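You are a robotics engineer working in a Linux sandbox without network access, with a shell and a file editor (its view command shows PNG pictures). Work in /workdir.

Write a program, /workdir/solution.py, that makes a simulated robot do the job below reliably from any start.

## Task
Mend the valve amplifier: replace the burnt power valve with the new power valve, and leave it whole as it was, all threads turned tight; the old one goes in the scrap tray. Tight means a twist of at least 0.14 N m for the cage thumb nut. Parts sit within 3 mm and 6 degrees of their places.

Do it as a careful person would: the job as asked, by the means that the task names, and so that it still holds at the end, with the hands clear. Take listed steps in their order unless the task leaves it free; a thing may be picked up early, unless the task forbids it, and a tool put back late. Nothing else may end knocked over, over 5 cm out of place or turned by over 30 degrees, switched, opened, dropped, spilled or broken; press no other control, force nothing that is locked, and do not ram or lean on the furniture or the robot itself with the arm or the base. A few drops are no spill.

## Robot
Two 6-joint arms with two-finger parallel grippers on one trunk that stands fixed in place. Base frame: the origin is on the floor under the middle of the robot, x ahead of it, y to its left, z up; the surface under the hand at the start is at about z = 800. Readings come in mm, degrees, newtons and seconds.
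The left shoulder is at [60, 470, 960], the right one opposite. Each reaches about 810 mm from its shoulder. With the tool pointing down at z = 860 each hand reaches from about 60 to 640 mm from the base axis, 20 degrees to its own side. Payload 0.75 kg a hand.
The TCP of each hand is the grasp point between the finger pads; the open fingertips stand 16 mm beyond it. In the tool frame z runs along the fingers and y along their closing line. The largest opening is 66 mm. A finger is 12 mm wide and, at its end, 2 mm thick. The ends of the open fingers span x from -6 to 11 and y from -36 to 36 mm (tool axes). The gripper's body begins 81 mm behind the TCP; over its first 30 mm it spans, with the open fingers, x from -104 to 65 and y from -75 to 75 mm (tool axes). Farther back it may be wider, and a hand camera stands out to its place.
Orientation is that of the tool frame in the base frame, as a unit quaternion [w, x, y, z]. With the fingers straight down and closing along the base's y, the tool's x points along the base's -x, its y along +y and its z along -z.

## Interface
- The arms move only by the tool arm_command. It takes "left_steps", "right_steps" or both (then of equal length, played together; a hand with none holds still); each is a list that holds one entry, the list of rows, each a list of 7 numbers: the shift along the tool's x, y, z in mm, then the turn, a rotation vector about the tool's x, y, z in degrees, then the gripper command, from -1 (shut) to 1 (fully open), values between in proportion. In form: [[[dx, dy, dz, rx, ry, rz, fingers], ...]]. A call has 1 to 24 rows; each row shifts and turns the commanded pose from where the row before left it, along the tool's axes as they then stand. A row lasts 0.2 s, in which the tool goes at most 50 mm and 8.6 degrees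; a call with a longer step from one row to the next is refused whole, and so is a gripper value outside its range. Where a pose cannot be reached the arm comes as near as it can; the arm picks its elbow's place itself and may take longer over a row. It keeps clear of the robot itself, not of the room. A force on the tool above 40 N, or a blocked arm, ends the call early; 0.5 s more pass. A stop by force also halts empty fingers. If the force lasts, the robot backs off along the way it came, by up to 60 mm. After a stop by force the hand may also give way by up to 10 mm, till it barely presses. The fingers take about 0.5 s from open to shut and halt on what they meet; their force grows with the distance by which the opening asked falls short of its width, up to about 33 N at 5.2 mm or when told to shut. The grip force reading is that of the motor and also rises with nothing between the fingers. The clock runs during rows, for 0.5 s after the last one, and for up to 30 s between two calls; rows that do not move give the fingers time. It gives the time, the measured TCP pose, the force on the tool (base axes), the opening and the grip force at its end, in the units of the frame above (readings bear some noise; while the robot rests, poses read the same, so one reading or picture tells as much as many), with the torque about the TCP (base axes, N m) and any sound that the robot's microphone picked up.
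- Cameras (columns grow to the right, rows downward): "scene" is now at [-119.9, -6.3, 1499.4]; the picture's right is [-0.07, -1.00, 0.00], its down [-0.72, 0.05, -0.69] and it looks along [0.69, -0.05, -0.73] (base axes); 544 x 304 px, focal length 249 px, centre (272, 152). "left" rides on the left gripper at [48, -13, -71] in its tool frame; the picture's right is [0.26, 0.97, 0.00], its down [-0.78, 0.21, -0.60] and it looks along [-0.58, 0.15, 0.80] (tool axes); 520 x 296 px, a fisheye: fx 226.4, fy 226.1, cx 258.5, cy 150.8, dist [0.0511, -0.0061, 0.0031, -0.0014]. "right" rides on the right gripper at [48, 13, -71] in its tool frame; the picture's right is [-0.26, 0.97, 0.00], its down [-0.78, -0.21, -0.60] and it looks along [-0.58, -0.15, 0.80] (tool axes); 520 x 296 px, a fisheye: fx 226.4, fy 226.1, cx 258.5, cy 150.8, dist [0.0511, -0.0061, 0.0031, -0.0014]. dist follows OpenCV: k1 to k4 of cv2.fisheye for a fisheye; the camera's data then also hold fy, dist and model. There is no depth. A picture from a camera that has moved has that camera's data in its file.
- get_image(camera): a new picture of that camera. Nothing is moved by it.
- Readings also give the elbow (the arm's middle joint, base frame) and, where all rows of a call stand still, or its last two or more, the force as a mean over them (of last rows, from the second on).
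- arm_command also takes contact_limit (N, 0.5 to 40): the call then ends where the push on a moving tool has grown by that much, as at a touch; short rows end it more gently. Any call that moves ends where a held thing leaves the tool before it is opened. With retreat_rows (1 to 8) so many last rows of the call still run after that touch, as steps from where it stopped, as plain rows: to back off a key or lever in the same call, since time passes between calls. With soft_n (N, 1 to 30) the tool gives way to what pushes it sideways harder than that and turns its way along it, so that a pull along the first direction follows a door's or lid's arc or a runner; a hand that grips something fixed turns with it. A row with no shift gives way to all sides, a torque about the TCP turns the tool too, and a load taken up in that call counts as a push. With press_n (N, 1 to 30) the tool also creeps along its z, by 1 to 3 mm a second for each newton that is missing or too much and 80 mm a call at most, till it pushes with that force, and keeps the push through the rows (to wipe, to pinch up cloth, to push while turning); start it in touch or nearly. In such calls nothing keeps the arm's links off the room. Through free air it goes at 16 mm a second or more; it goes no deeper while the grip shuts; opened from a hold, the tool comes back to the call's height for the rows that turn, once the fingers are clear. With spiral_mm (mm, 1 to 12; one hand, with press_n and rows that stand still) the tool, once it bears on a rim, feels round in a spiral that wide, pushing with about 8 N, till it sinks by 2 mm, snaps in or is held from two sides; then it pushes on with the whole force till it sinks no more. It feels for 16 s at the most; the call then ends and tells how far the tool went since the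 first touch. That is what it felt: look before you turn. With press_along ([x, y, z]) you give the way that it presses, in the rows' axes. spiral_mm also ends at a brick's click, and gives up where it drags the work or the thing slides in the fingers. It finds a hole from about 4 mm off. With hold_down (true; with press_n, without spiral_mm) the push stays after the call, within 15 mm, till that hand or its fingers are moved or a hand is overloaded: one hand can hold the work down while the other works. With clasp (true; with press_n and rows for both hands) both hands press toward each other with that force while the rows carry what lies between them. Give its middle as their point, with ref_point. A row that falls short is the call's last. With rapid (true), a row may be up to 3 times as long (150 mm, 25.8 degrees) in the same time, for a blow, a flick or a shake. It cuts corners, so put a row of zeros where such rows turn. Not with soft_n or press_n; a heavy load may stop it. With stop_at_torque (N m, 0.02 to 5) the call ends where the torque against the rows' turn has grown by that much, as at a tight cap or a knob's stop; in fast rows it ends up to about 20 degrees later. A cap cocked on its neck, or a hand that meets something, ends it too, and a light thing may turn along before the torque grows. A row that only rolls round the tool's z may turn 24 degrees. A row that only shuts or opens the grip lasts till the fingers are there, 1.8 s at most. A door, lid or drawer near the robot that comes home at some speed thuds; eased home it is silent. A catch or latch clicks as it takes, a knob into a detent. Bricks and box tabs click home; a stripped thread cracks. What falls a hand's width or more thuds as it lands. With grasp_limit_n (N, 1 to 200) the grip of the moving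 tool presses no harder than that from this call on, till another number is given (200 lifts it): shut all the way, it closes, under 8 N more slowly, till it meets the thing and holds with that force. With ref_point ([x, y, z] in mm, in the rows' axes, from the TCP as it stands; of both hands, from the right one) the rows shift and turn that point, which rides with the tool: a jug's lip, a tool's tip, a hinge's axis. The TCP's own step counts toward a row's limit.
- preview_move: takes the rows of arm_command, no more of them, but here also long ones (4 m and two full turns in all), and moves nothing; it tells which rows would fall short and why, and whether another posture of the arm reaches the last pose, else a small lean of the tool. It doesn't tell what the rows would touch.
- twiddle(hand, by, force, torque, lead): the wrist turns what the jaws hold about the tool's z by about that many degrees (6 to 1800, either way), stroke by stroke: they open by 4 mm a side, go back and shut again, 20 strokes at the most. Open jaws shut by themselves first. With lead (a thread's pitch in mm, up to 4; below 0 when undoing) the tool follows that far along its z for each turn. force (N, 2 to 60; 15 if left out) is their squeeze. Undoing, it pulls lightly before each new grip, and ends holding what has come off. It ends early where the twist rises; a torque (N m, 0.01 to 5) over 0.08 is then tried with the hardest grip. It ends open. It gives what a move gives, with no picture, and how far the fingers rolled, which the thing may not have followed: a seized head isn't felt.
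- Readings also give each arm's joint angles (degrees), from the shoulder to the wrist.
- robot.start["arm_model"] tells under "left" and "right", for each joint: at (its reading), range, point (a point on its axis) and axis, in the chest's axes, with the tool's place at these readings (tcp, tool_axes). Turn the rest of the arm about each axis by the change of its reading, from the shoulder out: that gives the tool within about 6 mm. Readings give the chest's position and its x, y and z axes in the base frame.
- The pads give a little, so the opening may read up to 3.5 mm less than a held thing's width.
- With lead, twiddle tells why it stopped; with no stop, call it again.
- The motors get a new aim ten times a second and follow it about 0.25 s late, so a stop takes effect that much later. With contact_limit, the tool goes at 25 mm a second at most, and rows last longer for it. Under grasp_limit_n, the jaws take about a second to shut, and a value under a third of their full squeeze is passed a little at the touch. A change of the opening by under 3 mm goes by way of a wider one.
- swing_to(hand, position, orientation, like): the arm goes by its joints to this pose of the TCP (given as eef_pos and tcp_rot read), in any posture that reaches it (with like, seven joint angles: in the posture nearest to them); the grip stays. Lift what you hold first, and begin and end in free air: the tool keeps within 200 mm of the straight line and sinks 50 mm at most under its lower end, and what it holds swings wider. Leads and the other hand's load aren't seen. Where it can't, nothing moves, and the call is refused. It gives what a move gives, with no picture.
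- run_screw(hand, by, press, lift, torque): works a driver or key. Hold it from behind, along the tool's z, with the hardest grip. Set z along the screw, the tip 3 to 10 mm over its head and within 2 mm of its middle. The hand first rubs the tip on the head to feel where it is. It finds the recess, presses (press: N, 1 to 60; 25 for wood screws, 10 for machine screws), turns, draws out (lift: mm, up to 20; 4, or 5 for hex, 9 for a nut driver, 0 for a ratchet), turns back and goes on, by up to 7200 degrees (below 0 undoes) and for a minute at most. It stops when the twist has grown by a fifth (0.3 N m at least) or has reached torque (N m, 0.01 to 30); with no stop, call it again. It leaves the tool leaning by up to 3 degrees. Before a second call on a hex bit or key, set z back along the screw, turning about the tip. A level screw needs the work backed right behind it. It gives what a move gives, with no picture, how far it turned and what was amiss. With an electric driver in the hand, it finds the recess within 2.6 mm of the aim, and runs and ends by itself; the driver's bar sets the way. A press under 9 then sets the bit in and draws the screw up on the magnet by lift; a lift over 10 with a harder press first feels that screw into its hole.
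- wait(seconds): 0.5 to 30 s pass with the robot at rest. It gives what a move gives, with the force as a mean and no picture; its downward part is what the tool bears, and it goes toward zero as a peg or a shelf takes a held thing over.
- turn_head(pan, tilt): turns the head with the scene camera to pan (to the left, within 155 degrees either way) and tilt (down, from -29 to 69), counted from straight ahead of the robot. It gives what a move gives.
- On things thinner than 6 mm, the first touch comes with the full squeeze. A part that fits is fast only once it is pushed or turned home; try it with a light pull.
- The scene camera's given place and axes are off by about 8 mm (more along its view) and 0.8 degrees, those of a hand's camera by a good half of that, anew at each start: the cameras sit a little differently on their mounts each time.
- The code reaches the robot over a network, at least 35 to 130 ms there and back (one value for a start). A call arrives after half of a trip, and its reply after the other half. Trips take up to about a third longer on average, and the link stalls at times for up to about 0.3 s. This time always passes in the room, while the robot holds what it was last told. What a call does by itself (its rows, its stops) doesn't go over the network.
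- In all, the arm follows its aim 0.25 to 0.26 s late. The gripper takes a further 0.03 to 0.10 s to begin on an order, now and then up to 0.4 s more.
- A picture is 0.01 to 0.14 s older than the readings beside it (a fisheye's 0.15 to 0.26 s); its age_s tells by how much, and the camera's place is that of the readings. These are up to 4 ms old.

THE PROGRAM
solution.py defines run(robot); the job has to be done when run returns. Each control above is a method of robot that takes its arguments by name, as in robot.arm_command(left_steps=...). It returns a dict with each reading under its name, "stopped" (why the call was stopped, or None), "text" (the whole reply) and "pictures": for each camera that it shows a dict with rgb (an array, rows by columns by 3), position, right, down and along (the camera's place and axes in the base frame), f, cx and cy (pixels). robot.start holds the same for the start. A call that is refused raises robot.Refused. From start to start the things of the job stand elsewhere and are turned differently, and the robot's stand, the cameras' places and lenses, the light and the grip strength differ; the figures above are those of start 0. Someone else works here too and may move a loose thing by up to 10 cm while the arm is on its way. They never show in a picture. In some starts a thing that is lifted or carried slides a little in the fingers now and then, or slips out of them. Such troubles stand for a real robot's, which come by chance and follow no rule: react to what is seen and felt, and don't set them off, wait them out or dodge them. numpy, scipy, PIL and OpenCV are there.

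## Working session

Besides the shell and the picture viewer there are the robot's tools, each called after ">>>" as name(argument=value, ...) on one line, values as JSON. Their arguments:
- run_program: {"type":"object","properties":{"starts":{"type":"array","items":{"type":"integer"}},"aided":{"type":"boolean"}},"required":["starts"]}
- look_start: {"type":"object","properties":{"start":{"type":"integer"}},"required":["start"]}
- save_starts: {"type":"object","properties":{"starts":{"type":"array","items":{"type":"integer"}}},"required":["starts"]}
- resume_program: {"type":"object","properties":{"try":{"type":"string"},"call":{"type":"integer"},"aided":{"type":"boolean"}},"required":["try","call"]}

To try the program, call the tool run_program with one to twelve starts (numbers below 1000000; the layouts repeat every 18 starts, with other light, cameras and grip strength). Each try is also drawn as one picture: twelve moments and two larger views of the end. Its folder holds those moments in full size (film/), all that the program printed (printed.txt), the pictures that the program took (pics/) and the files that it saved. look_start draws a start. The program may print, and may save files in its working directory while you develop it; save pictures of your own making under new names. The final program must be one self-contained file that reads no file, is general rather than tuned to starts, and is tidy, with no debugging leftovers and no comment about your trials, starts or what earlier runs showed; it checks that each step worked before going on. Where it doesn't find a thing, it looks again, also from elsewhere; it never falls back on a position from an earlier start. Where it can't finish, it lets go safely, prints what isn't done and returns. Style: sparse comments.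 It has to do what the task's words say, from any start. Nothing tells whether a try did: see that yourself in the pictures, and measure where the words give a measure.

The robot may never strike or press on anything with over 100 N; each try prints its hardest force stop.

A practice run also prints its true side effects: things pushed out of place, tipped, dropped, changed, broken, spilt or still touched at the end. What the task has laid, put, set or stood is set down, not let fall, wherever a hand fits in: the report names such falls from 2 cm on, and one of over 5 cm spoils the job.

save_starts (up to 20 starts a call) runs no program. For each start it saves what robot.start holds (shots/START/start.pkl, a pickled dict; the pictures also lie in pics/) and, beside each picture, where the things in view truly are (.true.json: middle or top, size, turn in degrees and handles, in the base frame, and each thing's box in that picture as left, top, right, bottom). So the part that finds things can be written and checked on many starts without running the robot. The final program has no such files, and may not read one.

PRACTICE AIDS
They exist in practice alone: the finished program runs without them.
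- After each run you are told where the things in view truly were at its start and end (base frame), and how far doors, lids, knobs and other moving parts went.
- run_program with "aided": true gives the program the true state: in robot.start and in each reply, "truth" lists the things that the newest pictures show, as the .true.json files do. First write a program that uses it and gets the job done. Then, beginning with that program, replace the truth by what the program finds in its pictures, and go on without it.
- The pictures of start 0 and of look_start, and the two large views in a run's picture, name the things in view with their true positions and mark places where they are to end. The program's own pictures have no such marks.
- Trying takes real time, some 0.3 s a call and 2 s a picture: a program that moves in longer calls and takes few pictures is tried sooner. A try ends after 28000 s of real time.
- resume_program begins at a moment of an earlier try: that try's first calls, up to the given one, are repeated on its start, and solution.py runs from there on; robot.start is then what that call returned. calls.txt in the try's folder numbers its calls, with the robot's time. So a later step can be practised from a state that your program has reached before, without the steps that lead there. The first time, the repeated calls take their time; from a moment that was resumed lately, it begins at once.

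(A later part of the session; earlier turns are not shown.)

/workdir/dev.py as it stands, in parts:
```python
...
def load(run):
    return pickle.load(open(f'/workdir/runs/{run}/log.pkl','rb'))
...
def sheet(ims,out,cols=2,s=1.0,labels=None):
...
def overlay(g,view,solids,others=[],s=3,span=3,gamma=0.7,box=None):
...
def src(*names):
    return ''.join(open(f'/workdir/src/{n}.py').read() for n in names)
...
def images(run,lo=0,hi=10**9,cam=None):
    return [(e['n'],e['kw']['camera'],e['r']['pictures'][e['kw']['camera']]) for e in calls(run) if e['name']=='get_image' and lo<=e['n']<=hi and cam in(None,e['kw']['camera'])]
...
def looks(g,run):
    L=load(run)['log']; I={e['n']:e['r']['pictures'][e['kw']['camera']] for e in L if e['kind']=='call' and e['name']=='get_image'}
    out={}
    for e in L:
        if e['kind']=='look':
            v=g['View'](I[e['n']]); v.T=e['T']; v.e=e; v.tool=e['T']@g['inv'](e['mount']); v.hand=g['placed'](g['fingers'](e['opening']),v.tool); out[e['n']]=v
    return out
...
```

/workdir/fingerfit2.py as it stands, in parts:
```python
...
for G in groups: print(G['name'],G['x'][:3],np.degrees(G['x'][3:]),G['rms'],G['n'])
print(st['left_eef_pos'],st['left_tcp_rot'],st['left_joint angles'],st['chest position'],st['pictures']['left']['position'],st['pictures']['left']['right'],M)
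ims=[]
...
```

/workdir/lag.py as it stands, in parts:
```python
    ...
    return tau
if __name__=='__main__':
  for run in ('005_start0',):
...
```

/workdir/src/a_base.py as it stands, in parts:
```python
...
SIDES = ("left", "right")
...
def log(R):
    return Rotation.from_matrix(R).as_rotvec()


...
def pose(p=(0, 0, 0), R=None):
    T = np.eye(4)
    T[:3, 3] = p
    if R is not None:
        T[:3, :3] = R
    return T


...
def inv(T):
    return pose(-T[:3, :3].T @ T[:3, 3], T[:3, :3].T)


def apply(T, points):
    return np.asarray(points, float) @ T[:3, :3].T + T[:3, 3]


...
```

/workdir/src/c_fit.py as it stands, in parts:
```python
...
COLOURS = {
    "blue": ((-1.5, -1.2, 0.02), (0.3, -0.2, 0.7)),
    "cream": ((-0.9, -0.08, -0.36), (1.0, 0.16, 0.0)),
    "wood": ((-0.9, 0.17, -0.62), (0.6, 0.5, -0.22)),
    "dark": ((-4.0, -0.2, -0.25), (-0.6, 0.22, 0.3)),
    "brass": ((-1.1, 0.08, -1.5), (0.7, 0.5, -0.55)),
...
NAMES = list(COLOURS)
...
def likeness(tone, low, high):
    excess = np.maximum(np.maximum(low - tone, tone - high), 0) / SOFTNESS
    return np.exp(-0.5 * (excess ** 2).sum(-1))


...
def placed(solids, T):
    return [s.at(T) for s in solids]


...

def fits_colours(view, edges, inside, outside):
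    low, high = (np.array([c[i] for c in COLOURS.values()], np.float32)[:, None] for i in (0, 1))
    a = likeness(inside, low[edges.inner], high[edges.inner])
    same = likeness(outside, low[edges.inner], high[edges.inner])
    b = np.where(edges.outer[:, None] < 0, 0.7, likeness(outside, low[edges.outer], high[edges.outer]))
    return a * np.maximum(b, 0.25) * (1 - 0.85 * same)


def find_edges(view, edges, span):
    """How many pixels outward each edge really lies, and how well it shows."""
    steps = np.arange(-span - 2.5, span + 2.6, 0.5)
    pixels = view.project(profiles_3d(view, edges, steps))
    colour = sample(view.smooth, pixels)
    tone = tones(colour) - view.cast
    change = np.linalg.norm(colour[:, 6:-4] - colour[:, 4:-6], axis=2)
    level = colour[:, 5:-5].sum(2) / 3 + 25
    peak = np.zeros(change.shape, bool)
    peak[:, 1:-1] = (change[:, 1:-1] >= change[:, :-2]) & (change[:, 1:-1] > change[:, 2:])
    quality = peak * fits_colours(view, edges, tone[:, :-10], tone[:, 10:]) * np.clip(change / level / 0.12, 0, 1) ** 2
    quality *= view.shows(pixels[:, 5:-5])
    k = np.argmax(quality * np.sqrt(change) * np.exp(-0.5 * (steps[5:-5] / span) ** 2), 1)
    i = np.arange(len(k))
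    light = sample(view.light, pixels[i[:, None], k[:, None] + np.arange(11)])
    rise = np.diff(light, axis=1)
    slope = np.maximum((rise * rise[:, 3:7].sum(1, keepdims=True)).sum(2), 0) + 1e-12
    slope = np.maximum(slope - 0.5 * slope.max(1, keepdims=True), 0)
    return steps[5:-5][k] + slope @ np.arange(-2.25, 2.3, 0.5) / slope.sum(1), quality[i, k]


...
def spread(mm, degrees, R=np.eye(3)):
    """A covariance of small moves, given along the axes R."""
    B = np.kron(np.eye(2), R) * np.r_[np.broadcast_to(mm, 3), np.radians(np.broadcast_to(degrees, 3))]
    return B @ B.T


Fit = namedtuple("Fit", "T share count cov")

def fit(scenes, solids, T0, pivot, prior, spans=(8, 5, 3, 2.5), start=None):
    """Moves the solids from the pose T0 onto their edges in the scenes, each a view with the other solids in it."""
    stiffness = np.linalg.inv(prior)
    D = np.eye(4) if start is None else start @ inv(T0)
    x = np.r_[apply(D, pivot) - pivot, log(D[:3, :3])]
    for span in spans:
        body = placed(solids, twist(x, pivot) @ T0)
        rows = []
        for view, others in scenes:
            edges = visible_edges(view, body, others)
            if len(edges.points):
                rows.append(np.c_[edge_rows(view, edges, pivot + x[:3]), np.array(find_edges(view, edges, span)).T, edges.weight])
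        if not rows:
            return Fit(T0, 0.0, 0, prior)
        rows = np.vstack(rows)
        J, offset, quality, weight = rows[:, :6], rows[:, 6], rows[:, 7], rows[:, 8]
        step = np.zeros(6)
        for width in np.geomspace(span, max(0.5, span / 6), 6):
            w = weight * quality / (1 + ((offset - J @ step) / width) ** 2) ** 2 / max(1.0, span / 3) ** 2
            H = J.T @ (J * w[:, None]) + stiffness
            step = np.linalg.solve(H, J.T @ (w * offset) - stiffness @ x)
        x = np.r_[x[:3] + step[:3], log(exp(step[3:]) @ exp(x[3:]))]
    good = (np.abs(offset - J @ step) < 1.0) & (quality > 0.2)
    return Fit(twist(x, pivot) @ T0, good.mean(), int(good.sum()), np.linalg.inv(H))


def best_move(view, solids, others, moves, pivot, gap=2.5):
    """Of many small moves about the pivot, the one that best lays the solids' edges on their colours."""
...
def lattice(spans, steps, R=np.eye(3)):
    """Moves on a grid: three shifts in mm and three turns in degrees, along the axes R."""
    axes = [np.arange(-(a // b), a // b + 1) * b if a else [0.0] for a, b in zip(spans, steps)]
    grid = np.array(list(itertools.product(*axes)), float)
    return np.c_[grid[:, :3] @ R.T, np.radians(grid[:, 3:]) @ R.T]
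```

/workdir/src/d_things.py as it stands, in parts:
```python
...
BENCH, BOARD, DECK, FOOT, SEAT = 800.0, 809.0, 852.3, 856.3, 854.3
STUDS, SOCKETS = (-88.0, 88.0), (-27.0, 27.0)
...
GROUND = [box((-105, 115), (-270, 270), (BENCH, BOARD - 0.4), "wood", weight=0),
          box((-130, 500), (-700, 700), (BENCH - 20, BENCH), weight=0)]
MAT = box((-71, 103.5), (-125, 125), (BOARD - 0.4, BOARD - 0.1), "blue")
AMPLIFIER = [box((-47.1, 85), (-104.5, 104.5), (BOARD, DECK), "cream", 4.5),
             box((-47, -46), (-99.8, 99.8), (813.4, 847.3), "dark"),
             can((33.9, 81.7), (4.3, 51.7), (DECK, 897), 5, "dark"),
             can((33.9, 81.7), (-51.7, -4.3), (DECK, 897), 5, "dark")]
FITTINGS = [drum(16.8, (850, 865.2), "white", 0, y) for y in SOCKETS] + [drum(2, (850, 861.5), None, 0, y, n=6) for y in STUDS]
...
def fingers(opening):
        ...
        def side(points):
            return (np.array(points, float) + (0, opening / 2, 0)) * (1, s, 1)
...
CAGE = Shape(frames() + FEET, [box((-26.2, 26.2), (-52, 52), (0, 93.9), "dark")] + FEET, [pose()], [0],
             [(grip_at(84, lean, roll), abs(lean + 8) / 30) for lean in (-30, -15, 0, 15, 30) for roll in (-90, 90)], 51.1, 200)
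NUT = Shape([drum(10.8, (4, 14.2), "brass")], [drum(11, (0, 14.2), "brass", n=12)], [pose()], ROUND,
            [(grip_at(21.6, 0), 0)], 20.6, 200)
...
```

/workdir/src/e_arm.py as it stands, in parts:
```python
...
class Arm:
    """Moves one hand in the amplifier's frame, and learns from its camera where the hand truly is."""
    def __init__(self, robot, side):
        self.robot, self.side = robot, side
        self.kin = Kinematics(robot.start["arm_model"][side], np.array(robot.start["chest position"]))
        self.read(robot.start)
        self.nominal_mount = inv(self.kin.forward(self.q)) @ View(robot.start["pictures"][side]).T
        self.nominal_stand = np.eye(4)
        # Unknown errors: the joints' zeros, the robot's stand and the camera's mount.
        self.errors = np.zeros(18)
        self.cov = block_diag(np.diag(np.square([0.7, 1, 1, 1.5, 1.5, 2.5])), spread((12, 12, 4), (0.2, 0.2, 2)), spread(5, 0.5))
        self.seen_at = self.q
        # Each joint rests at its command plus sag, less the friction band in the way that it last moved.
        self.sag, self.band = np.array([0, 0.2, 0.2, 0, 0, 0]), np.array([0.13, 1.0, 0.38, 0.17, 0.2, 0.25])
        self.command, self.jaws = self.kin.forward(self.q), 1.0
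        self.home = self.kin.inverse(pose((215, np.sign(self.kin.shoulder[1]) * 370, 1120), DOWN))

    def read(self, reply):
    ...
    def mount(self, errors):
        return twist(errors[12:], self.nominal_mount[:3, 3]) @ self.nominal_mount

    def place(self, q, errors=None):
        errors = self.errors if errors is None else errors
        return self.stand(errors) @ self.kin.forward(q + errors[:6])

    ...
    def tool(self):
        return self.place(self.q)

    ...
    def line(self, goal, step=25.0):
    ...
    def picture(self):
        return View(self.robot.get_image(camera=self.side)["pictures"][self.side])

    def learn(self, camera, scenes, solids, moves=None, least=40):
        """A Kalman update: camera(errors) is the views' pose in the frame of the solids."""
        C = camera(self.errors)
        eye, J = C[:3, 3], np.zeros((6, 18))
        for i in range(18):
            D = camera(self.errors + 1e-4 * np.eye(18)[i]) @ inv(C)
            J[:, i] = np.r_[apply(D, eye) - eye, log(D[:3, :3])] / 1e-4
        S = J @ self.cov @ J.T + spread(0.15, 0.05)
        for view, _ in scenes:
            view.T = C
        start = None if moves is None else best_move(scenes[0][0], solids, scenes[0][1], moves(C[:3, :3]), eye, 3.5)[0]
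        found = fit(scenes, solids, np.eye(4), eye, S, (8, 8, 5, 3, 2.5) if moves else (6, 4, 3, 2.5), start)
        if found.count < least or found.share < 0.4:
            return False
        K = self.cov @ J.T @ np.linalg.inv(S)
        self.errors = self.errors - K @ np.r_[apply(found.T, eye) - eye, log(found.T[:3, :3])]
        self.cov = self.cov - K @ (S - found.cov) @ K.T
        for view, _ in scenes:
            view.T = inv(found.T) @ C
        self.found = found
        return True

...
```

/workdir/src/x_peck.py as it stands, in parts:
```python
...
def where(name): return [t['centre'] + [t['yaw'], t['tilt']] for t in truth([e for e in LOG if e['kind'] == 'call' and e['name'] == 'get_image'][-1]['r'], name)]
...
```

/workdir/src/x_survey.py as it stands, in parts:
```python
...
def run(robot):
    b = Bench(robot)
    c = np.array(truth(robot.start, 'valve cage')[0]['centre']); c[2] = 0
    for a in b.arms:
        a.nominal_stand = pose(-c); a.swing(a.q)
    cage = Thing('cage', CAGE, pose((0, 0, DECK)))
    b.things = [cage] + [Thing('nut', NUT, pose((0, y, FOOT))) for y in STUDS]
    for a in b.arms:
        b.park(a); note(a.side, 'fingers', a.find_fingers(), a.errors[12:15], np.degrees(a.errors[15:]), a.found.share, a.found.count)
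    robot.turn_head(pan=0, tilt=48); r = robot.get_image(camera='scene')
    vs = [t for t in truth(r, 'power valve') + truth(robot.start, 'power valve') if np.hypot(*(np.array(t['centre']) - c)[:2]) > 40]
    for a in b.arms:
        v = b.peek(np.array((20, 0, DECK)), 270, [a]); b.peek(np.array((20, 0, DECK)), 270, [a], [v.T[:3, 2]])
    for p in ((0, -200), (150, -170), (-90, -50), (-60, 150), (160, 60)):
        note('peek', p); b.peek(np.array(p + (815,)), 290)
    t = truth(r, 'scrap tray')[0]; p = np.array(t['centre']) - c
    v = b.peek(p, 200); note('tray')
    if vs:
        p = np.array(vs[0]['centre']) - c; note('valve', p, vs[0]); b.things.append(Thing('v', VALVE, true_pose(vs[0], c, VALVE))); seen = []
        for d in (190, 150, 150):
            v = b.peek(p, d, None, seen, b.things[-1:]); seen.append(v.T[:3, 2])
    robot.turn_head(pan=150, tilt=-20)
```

```bash
cd /workdir; for s in 4 12 13; do echo == $s; sed 's/np.float64//' runs/016_start$s/notes.txt | grep -v '^ *File\|^    \|Traceback' | cut -c1-110; done; grep -h fingers runs/016*/notes.txt | cut -c1-100
cat > t.py <<'E'
from dev import *
ims=[];lab=[]
for s in (4,6,8,13,17):
    I=images(f'016_start{s}')
    for n,c,p in I[-3:]:
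        ims.append((255*(p['rgb'][60:240,140:380]/255.)**0.8).astype(np.uint8)); lab.append(f'{s}/{n}')
sheet(ims,'a.png',5,1.4,lab)
E
python3 t.py
```

```text
== 4
left fingers True [-1.63  3.34  0.08] [-0.16  0.17  0.  ] 0.7738095238095238 130
right fingers True [-0.11 -0.56 -1.9 ] [-0.15  0.16 -0.02] 0.888235294117647 151
  [10] look left True (98, (0.79), array([-2.59, -8.75,  4.26]))
  [12] look left True (87, (0.86), array([-1.02,  0.62, -0.75]))
  [16] look right True (63, (0.66), array([-5.29,  5.91,  0.89]))
  [18] look right True (76, (0.67), array([ 2.86, -0.44,  0.63]))
peek (0, -200)
  [20] look right False False
peek (150, -170)
  [22] look right True (55, (0.85), array([-2.26,  0.45,  1.26]))
peek (-90, -50)
  [24] look right True (57, (0.53), array([ 1.59, -0.96, -2.49]))
peek (-60, 150)
  [26] look right True (101, (0.8), array([ 1.62, -1.28,  0.06]))
peek (160, 60)
  [28] look right True (67, (0.72), array([0.48, 0.62, 2.41]))
  [30] look right True (41, (0.71), array([-0.55,  0.62,  0.3 ]))
tray
valve [-25. 149. 824.] {'name': 'power valve', 'centre': [330.0, 229.0, 824.0], 'size': [30.0, 30.0, 79.0], 'y
  [33] look left True (54, (0.71), array([-0.24,  0.89,  0.03]))
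  [35] look left True (43, (0.86), array([ 0.16, -0.16,  0.94]))
  [37] look left True (72, (0.64), array([-1.06,  0.59,  0.49]))
calls 38 cpu 3.652463224 clock 80.3
== 12
left fingers True [-0.76  0.09 -5.48] [ 0.16 -0.09  0.01] 0.7575757575757576 125
right fingers True [-1.26 -2.67 -4.05] [ 0.29  0.54 -0.22] 0.8690476190476191 146
  [10] look left True (43, (0.74), array([  8.72,   0.65, -13.33]))
  [12] look left True (57, (0.49), array([-0.69, 11.4 ,  6.06]))
  [16] look right True (70, (0.53), array([ 0.13, -4.17,  1.96]))
  [18] look right False False
peek (0, -200)
  [20] look right True (56, (0.69), array([-4.59,  1.56,  1.4 ]))
peek (150, -170)
  [22] look right False False
peek (-90, -50)
  [24] look right True (48, (0.55), array([ 0.54, -0.38, -0.62]))
peek (-60, 150)
  [28] look left True (43, (0.61), array([-0.19,  4.48, -1.37]))
peek (160, 60)
  [30] look left True (44, (0.46), array([-2.27, -1.22,  1.72]))
IndexError: list index out of range

calls 30 cpu 2.512128718 clock 57.5
== 13
left fingers True [-8.66  2.62  9.76] [-0.1  -0.03  0.23] 0.783625730994152 134
right fingers True [  1.83   3.74 -10.3 ] [-0.13  0.26  0.08] 0.8571428571428571 138
  [10] look left True (107, (0.82), array([-2.51,  1.32,  2.69]))
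  [12] look left True (120, (0.9), array([-0.34,  0.29,  0.43]))
  [16] look right True (72, (0.9), array([-5.26,  4.94, -0.84]))
  [18] look right True (89, (0.82), array([ 1.83, -4.38,  4.1 ]))
peek (0, -200)
  [20] look right True (59, (0.87), array([-3.53,  0.37, -0.07]))
peek (150, -170)
  [22] look right True (41, (0.93), array([-0.2 ,  0.25,  0.14]))
peek (-90, -50)
  [24] look right True (85, (0.88), array([-0.23, -0.01, -0.63]))
peek (-60, 150)
  [26] look right True (121, (0.93), array([ 2.47, -0.28, -0.53]))
peek (160, 60)
  [28] look right True (69, (0.76), array([0.05, 0.35, 1.94]))
  [30] look right True (47, (0.72), array([-0.89,  0.07, -0.16]))
tray
valve [127. -71. 839.] {'name': 'power valve', 'centre': [482.0, 9.0, 839.0], 'size': [30.0, 30.0, 79.0], 'yaw
  [32] look right True (89, (0.82), array([ 0.18, -0.91,  1.03]))
  [34] look right True (76, (0.7), array([-0.22, -0.59,  0.16]))
  [36] look right True (106, (0.81), array([ 0.64, -0.12,  0.09]))
calls 37 cpu 3.545257245 clock 67.6
left fingers True [-5.75  4.89  4.8 ] [-0.21 -0.01 -0.24] 0.7325581395348837 126
right fingers True [ 5.65  3.15 -8.21] [-0.01  0.53  0.19] 0.891566265060241 148
left fingers True [-0.76  0.09 -5.48] [ 0.16 -0.09  0.01] 0.7575757575757576 125
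right fingers True [-1.26 -2.67 -4.05] [ 0.29  0.54 -0.22] 0.8690476190476191 146
left fingers True [-8.66  2.62  9.76] [-0.1  -0.03  0.23] 0.783625730994152 134
right fingers True [  1.83   3.74 -10.3 ] [-0.13  0.26  0.08] 0.8571428571428571 138
left fingers True [-0.06  3.29  1.07] [-0.14  0.07 -0.13] 0.8392857142857143 141
right fingers True [  5.97   3.55 -10.34] [-0.08 -0.03  0.07] 0.8695652173913043 140
left fingers True [-1.63  3.34  0.08] [-0.16  0.17  0.  ] 0.7738095238095238 130
right fingers True [-0.11 -0.56 -1.9 ] [-0.15  0.16 -0.02] 0.888235294117647 151
left fingers True [1.79 2.41 0.46] [-0.12 -0.04  0.21] 0.8165680473372781 138
right fingers True [-0.9   0.62 -2.59] [ 0.44 -0.28 -0.21] 0.8579881656804734 145
left fingers True [ 2.63 -2.15 -1.71] [ 0.25 -0.1  -0.21] 0.7869822485207101 133
right fingers True [-0.35  1.98  2.92] [-0.14  0.02 -0.07] 0.9 153
left fingers True [-0.29 -2.93  3.35] [-0.09 -0.14  0.06] 0.7559523809523809 127
right fingers True [5.75 0.78 1.49] [ 0.07  0.22 -0.24] 0.9101796407185628 152
```

View /workdir/tmp/a.png

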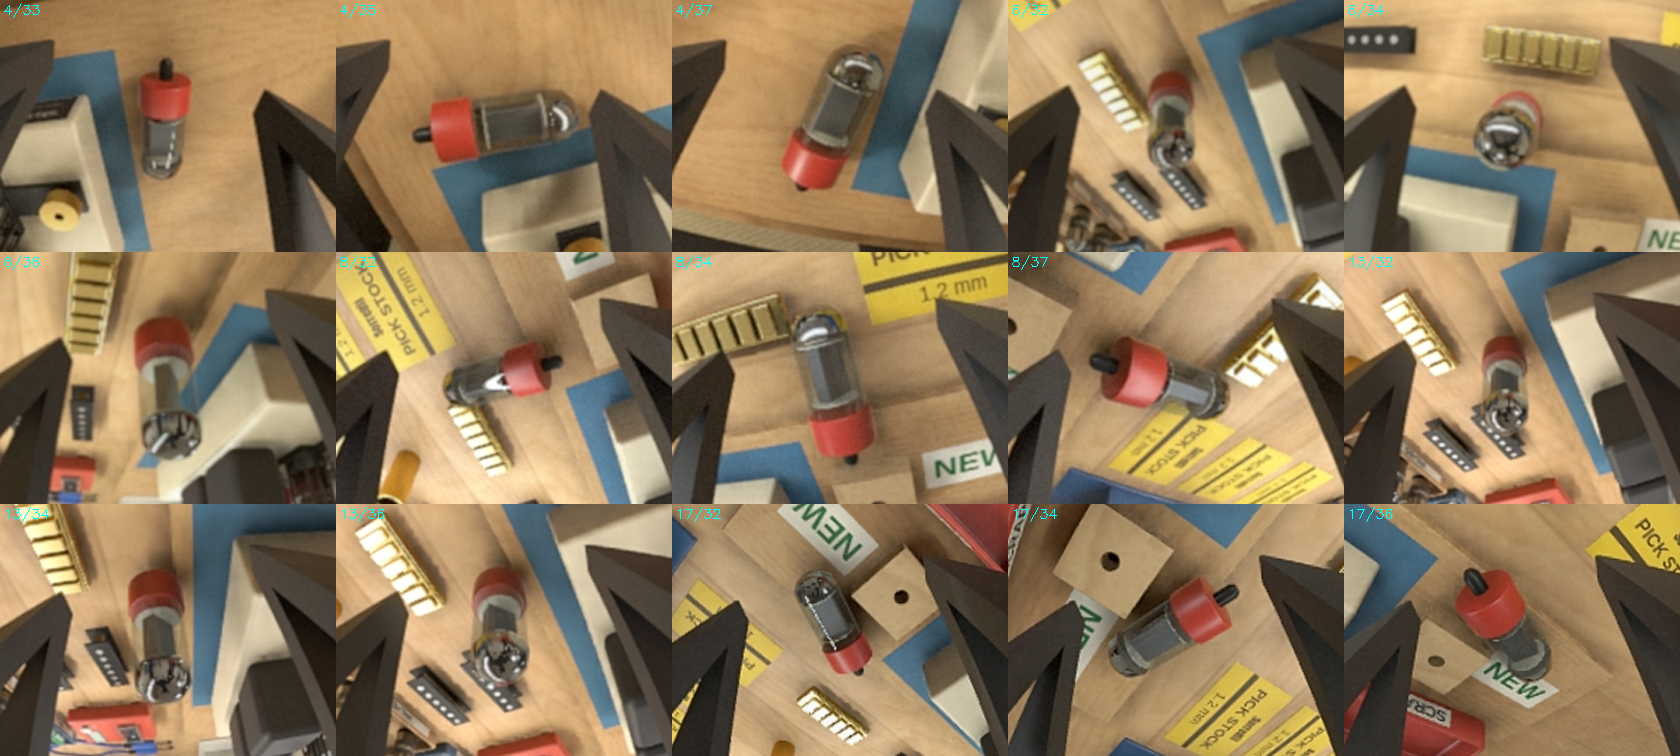

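```bash
cd /workdir; cat > t.py <<'E'
from dev import *
exec(src('a_base','b_cam','c_fit','d_things','e_arm','f_bench'))
G=globals()
H=GROUND+[MAT]+FITTINGS+placed(CAGE.hulls,pose((0,0,DECK)))+[s for y in STUDS for s in placed(NUT.hulls,pose((0,y,FOOT)))]
ims=[];lab=[]
for s,ns in ((12,(10,12,16,18,28,30)),(4,(16,18,24))):
    V=looks(G,f'016_start{s}')
    for n in ns:
        v=V[n]; ims.append(overlay(G,v,AMPLIFIER,H+v.hand,s=1.5,box=(80,0,440,296))); lab.append(f'{s}/{n}')
sheet(ims,'a.png',3,1,lab)
E
python3 t.py
```

```text
(no output)
```

View /workdir/tmp/a.png

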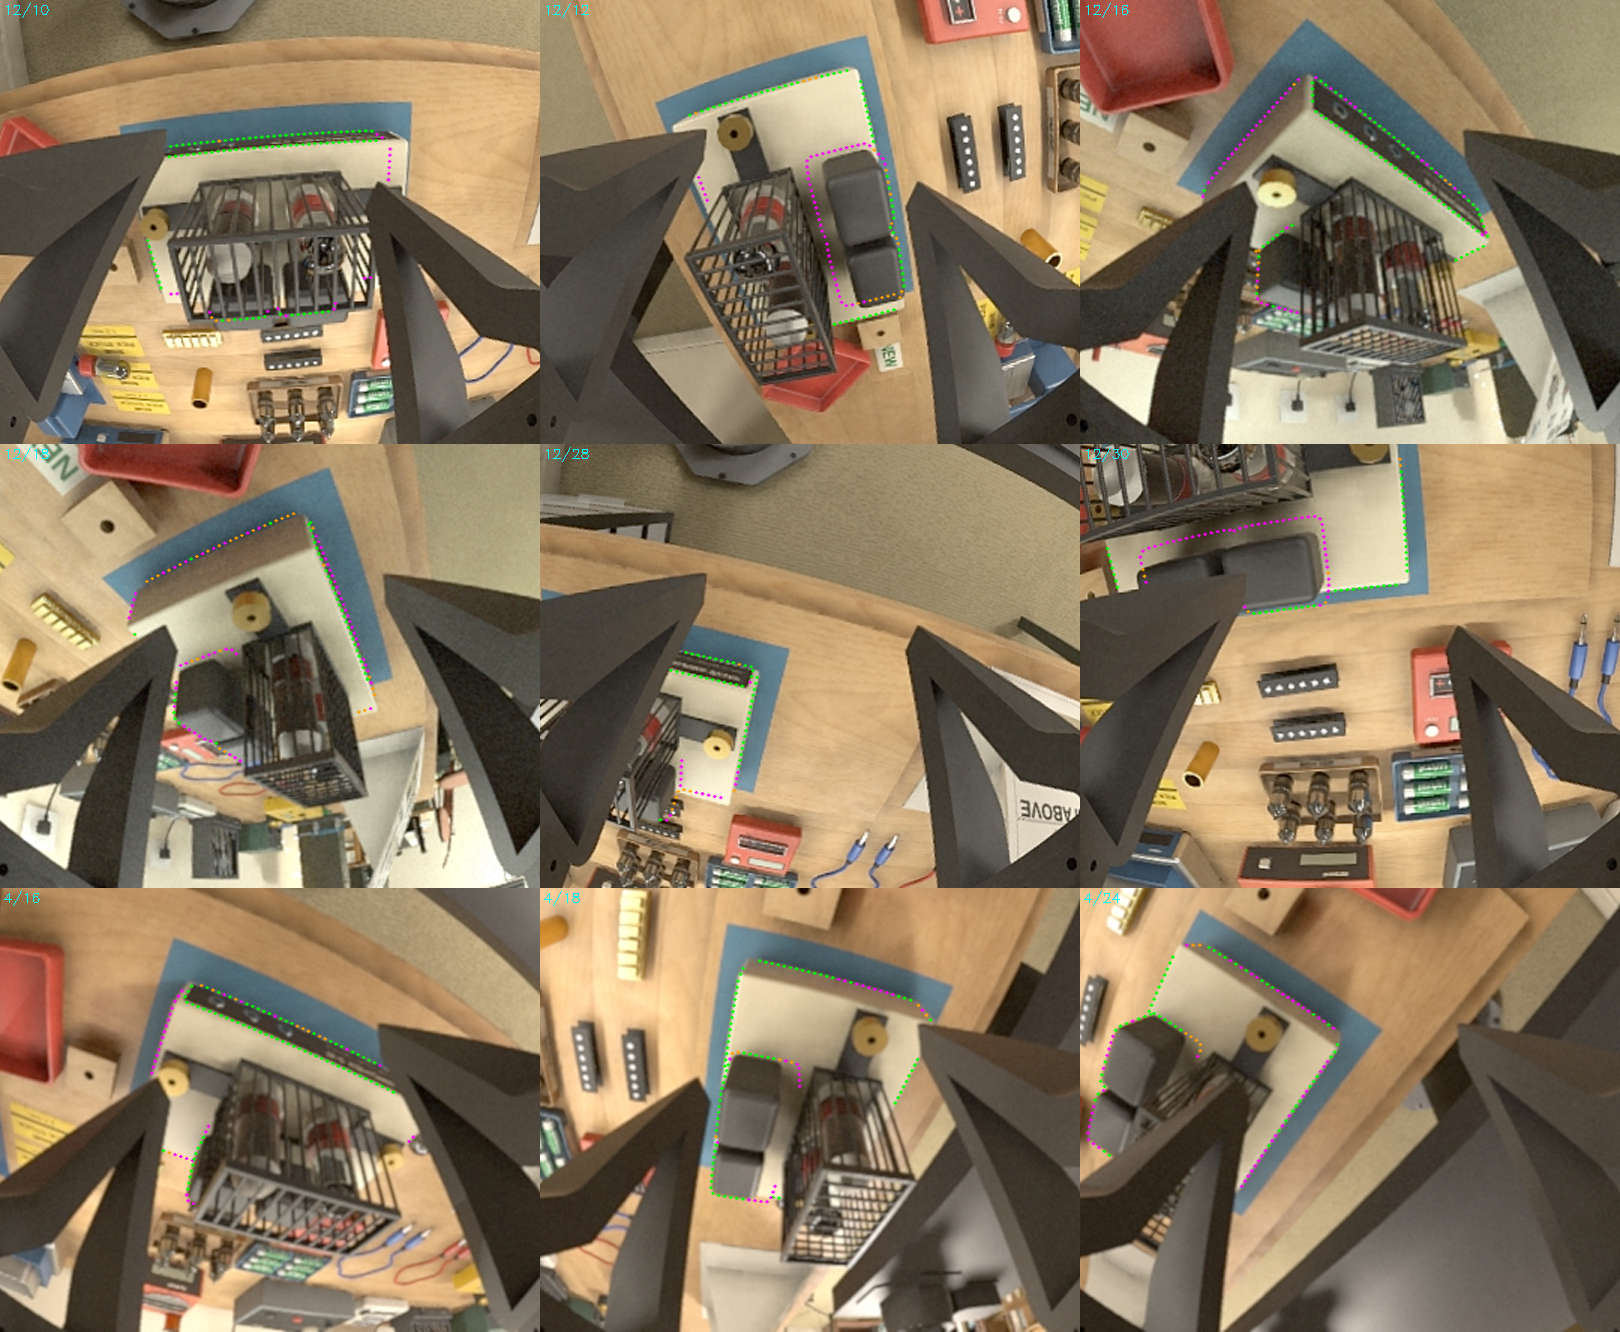

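```bash
cd /workdir; python3 - <<'E'
s=open('src/c_fit.py').read()
old=s[s.index("def fits_colours"):s.index("def find_edges")]
new='''def fits_colours(edges, inside, outside):
    low, high = (np.array([c[i] for c in COLOURS.values()], np.float32)[:, None] for i in (0, 1))
    own, spilt = (likeness(tone, low[edges.inner], high[edges.inner]) for tone in (inside, outside))
    behind, through = (likeness(tone, low[edges.outer], high[edges.outer]) for tone in (outside, inside))
    score = own * (1 - 0.85 * spilt) * np.where(edges.outer[:, None] < 0, 0.7, np.maximum(behind, 0.25))
    # Against the mat an edge shows even in deep shade.
    return np.maximum(score, 0.6 * (edges.outer[:, None] == NAMES.index("blue")) * behind * (1 - through))


'''
s=s.replace(old,new).replace("fits_colours(view, edges","fits_colours(edges")
open('src/c_fit.py','w').write(s)
s=open('src/e_arm.py').read()
old=s[s.index("    def learn("):]
new='''    def sight(self, camera, view, solids, others, cov, moves=None):
        """A Kalman update of the errors, where camera(errors) is the view's pose in the frame of the solids."""
        C = view.T = camera(self.errors)
        eye, J = C[:3, 3], np.zeros((6, 18))
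        for i in range(18):
            D = camera(self.errors + 1e-4 * np.eye(18)[i]) @ inv(C)
            J[:, i] = np.r_[apply(D, eye) - eye, log(D[:3, :3])] / 1e-4
        S = J @ cov @ J.T + spread(0.15, 0.05)
        start = None if moves is None else best_move(view, solids, others, lattice(*moves, C[:3, :3]), eye, 3.5)[0]
        found = fit([(view, others)], solids, np.eye(4), eye, S, (8, 8, 5, 3, 2.5) if moves else (6, 4, 3, 2.5), start)
        K = cov @ J.T @ np.linalg.inv(S)
        return found, self.errors - K @ np.r_[apply(found.T, eye) - eye, log(found.T[:3, :3])], cov - K @ (S - found.cov) @ K.T

    def find_fingers(self):
        """The open fingers show where the camera sits on the hand."""
        moves = (10.5, 10.5, 15, 0, 0, 0), (1.5, 1.5, 3, 1, 1, 1)
        found, errors, cov = self.sight(self.mount, self.picture(), fingers(self.opening), [], self.cov, moves)
        if found.count > 80 and found.share > 0.55:
            self.errors, self.cov, self.found = errors, cov, found
            return True
        return False

    def look(self, known, hiding=(), held=()):
        """A picture whose pose is corrected by the known solids in it."""
        moved = np.abs(self.q - self.seen_at)
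        self.cov[:6, :6] += np.diag(min(0.012 * moved[1:5].sum(), 0.25) ** 2 * np.array([0.3, 0.5, 0.5, 1, 1, 0.5]))
        self.cov[6:12, 6:12] += spread((0.4, 0.4, 0.02), (0.005, 0.005, 0.2))
        self.seen_at, view = self.q, self.picture()
        camera = lambda errors: self.place(self.q, errors) @ self.mount(errors)
        hand = fingers(self.opening) + list(held)
        others = list(hiding) + placed(hand, self.tool)
        found, errors, cov = self.sight(camera, view, known, others, self.cov)
        view.sure = self.ready and found.count >= 40 and found.share >= 0.5
        if not self.ready or (found.share < 0.6 and found.total > 70):
            doubt = self.cov + block_diag(np.eye(6), spread((5, 5, 2), (0.1, 0.1, 2)), np.zeros((6, 6)))
            wide = self.sight(camera, view, known, others, doubt, ((0, 0, 0, 8, 8, 6), (1, 1, 1, 0.8, 0.8, 2)))
            if wide[0].count >= 70 and wide[0].share > max(0.6, self.ready * (found.share + 0.15)):
                (found, errors, cov), view.sure = wide, True
        if view.sure:
            view.T = inv(found.T) @ view.T
            self.errors, self.cov, self.ready = errors, cov, True
        self.found = found
        view.tool = view.T @ inv(self.mount(self.errors))
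        view.hand = placed(fingers(self.opening), view.tool)
        return view
'''
s=s.replace(old,new).replace("        self.seen_at = self.q\n","        self.seen_at, self.ready = self.q, False\n")
open('src/e_arm.py','w').write(s)
s=open('src/c_fit.py').read()
s=s.replace('"T share count cov"','"T share count total cov"').replace("Fit(T0, 0.0, 0, prior)","Fit(T0, 0.0, 0, 0, prior)").replace("int(good.sum()), np","int(good.sum()), len(good), np")
open('src/c_fit.py','w').write(s)
E
cat > replay.py <<'E'
from dev import *
import sys
exec(src('a_base','b_cam','c_fit','d_things','e_arm','f_bench'))
G=globals()
def tr(r,name):
    t=r['truth']; t=t['things'] if isinstance(t,dict) else t
    return [x for x in t if x['name']==name and 'centre' in x]
def replay(run,verbose=True,full=99):
    D=load(run); L={e['n']:e for e in D['log'] if e['kind']=='look'}
    class R:
        start=D['start']
        def get_image(s,camera): return s.r
    r=R(); arms={s:Arm(r,s) for s in SIDES}
    c=np.array(tr(D['start'],'valve cage')[0]['centre']); c[2]=0
    for a in arms.values(): a.nominal_stand=pose(-c)
    top=placed(CAGE.hulls,pose((0,0,DECK)))+[s for y in STUDS for s in placed(NUT.solids,pose((0,y,FOOT)))]
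    out={}; line=[]; k={s:0 for s in SIDES}
    for e in D['log']:
        if e['kind']!='call': continue
        if e['name']!='get_image':
            if 'left_eef_pos' in e['r']:
                for a in arms.values(): a.read(e['r'])
            continue
        if e['kw']['camera']=='scene': continue
        a=arms[e['kw']['camera']]; r.r=e['r']
        if e['n'] not in L: a.find_fingers(); continue
        T0=a.tool; k[a.side]+=1
        v=a.look(AMPLIFIER+[MAT]+top,GROUND+FITTINGS) if k[a.side]<=full else a.look(AMPLIFIER,GROUND+FITTINGS+[MAT]+top)
        v.c0=c; v.truth=e['r'].get('truth'); v.top=top; out[e['n']]=v
        line.append(f"{e['n']}{a.side[0]}{'' if v.sure else '!'} {a.found.count}/{a.found.share:.2f} d{np.linalg.norm(a.tool[:3,3]-T0[:3,3]):.1f}")
    if verbose: print(run,' | '.join(line))
    return out
if __name__=='__main__':
    S={n:[] for n in NAMES}; ALL={}
    for s in (1,4,6,8,9,12,13,17):
        ALL[s]=V=replay(f'016_start{s}')
    pickle.dump({s:{n:vars(v) for n,v in V.items() if not [vars(v).pop(k) for k in ('hand','top')] is None} for s,V in ALL.items()},open('tmp/views016.pkl','wb'))
E
python3 replay.py
```

```text
016_start1 10l 213/0.71 d6.1 | 12l 239/0.71 d1.0 | 15r 207/0.71 d5.9 | 17r 132/0.53 d0.7 | 19r 106/0.67 d1.7 | 21r 55/0.81 d0.8 | 23r! 75/0.48 d0.0 | 27l 83/0.64 d2.0 | 29l! 133/0.48 d0.0
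016_start4 10l 248/0.87 d8.2 | 12l 210/0.78 d1.9 | 16r! 137/0.58 d0.0 | 18r 206/0.72 d5.8 | 20r 77/0.51 d1.6 | 22r 90/0.67 d2.3 | 24r! 67/0.41 d0.0 | 26r 132/0.66 d7.7 | 28r 125/0.61 d4.5 | 30r 101/0.67 d0.5 | 33l 120/0.78 d1.7 | 35l 131/0.74 d0.6 | 37l 163/0.68 d1.2
016_start6 10l 235/0.85 d5.5 | 12l 207/0.79 d2.0 | 16r 207/0.70 d5.4 | 18r 195/0.68 d2.4 | 20r! 68/0.43 d0.0 | 22r 93/0.69 d2.7 | 24r! 76/0.47 d0.0 | 26r 138/0.66 d4.4 | 28r 139/0.69 d2.5 | 30r! 55/0.41 d0.0 | 32r 152/0.76 d1.0 | 34r! 50/0.40 d0.0 | 36r! 61/0.44 d0.0
016_start8 10l 193/0.78 d11.9 | 12l 202/0.78 d4.8 | 16r 215/0.72 d2.6 | 18r 216/0.72 d7.6 | 20r! 87/0.49 d0.0 | 22r 90/0.78 d2.3 | 24r! 68/0.40 d0.0 | 26r 142/0.65 d5.4 | 28r 136/0.66 d2.2 | 30r 85/0.54 d1.0 | 32r 87/0.77 d1.2 | 34r 52/0.74 d1.2 | 37r 55/0.60 d2.0
016_start9 10l 212/0.78 d6.6 | 12l 237/0.74 d2.9 | 15r 203/0.65 d6.8 | 17r! 94/0.46 d0.0 | 19r 74/0.55 d5.9 | 21r 58/0.69 d1.2 | 23r! 78/0.45 d0.0 | 27l 99/0.74 d2.8 | 29l 167/0.73 d1.5
016_start12 10l 199/0.78 d2.9 | 12l 248/0.73 d0.6 | 16r! 136/0.56 d0.0 | 18r 239/0.75 d4.4 | 20r 127/0.73 d5.6 | 22r 51/0.59 d2.1 | 24r 64/0.52 d2.3 | 28l 89/0.66 d1.7 | 30l 158/0.67 d1.6
016_start13 10l 272/0.87 d2.6 | 12l 249/0.82 d2.2 | 16r 172/0.73 d5.0 | 18r 237/0.82 d4.4 | 20r 122/0.75 d0.7 | 22r 65/0.78 d1.0 | 24r 70/0.51 d1.0 | 26r 192/0.74 d1.7 | 28r 154/0.76 d3.0 | 30r 105/0.68 d1.3 | 32r 206/0.91 d1.7 | 34r 151/0.69 d2.7 | 36r 108/0.61 d2.4
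016_start17 10l 244/0.83 d5.9 | 12l 219/0.74 d3.9 | 16r 203/0.82 d6.0 | 18r 197/0.79 d4.4 | 20r! 45/0.42 d0.0 | 22r 113/0.75 d2.8 | 24r 128/0.66 d3.4 | 26r 142/0.69 d1.6 | 28r 152/0.76 d2.1 | 30r! 82/0.46 d0.0 | 32r! 54/0.47 d0.0 | 34r! 28/0.76 d0.0 | 36r! 79/0.50 d0.0
```

```bash
cd /workdir; cat > t.py <<'E'
from replay import *
ims=[];lab=[]
for s,ns in ((1,(17,23,29)),(4,(16,24)),(9,(17,)),(17,(30,32,36))):
    V=replay(f'016_start{s}',False)
    for n in ns:
        v=V[n]; ims.append(overlay(G,v,AMPLIFIER+[MAT]+v.top,GROUND+FITTINGS+v.hand,s=1.5,box=(80,0,440,260),gamma=1)); lab.append(f'{s}/{n}')
sheet(ims,'a.png',3,1,lab)
E
python3 t.py
```

```text
(no output)
```

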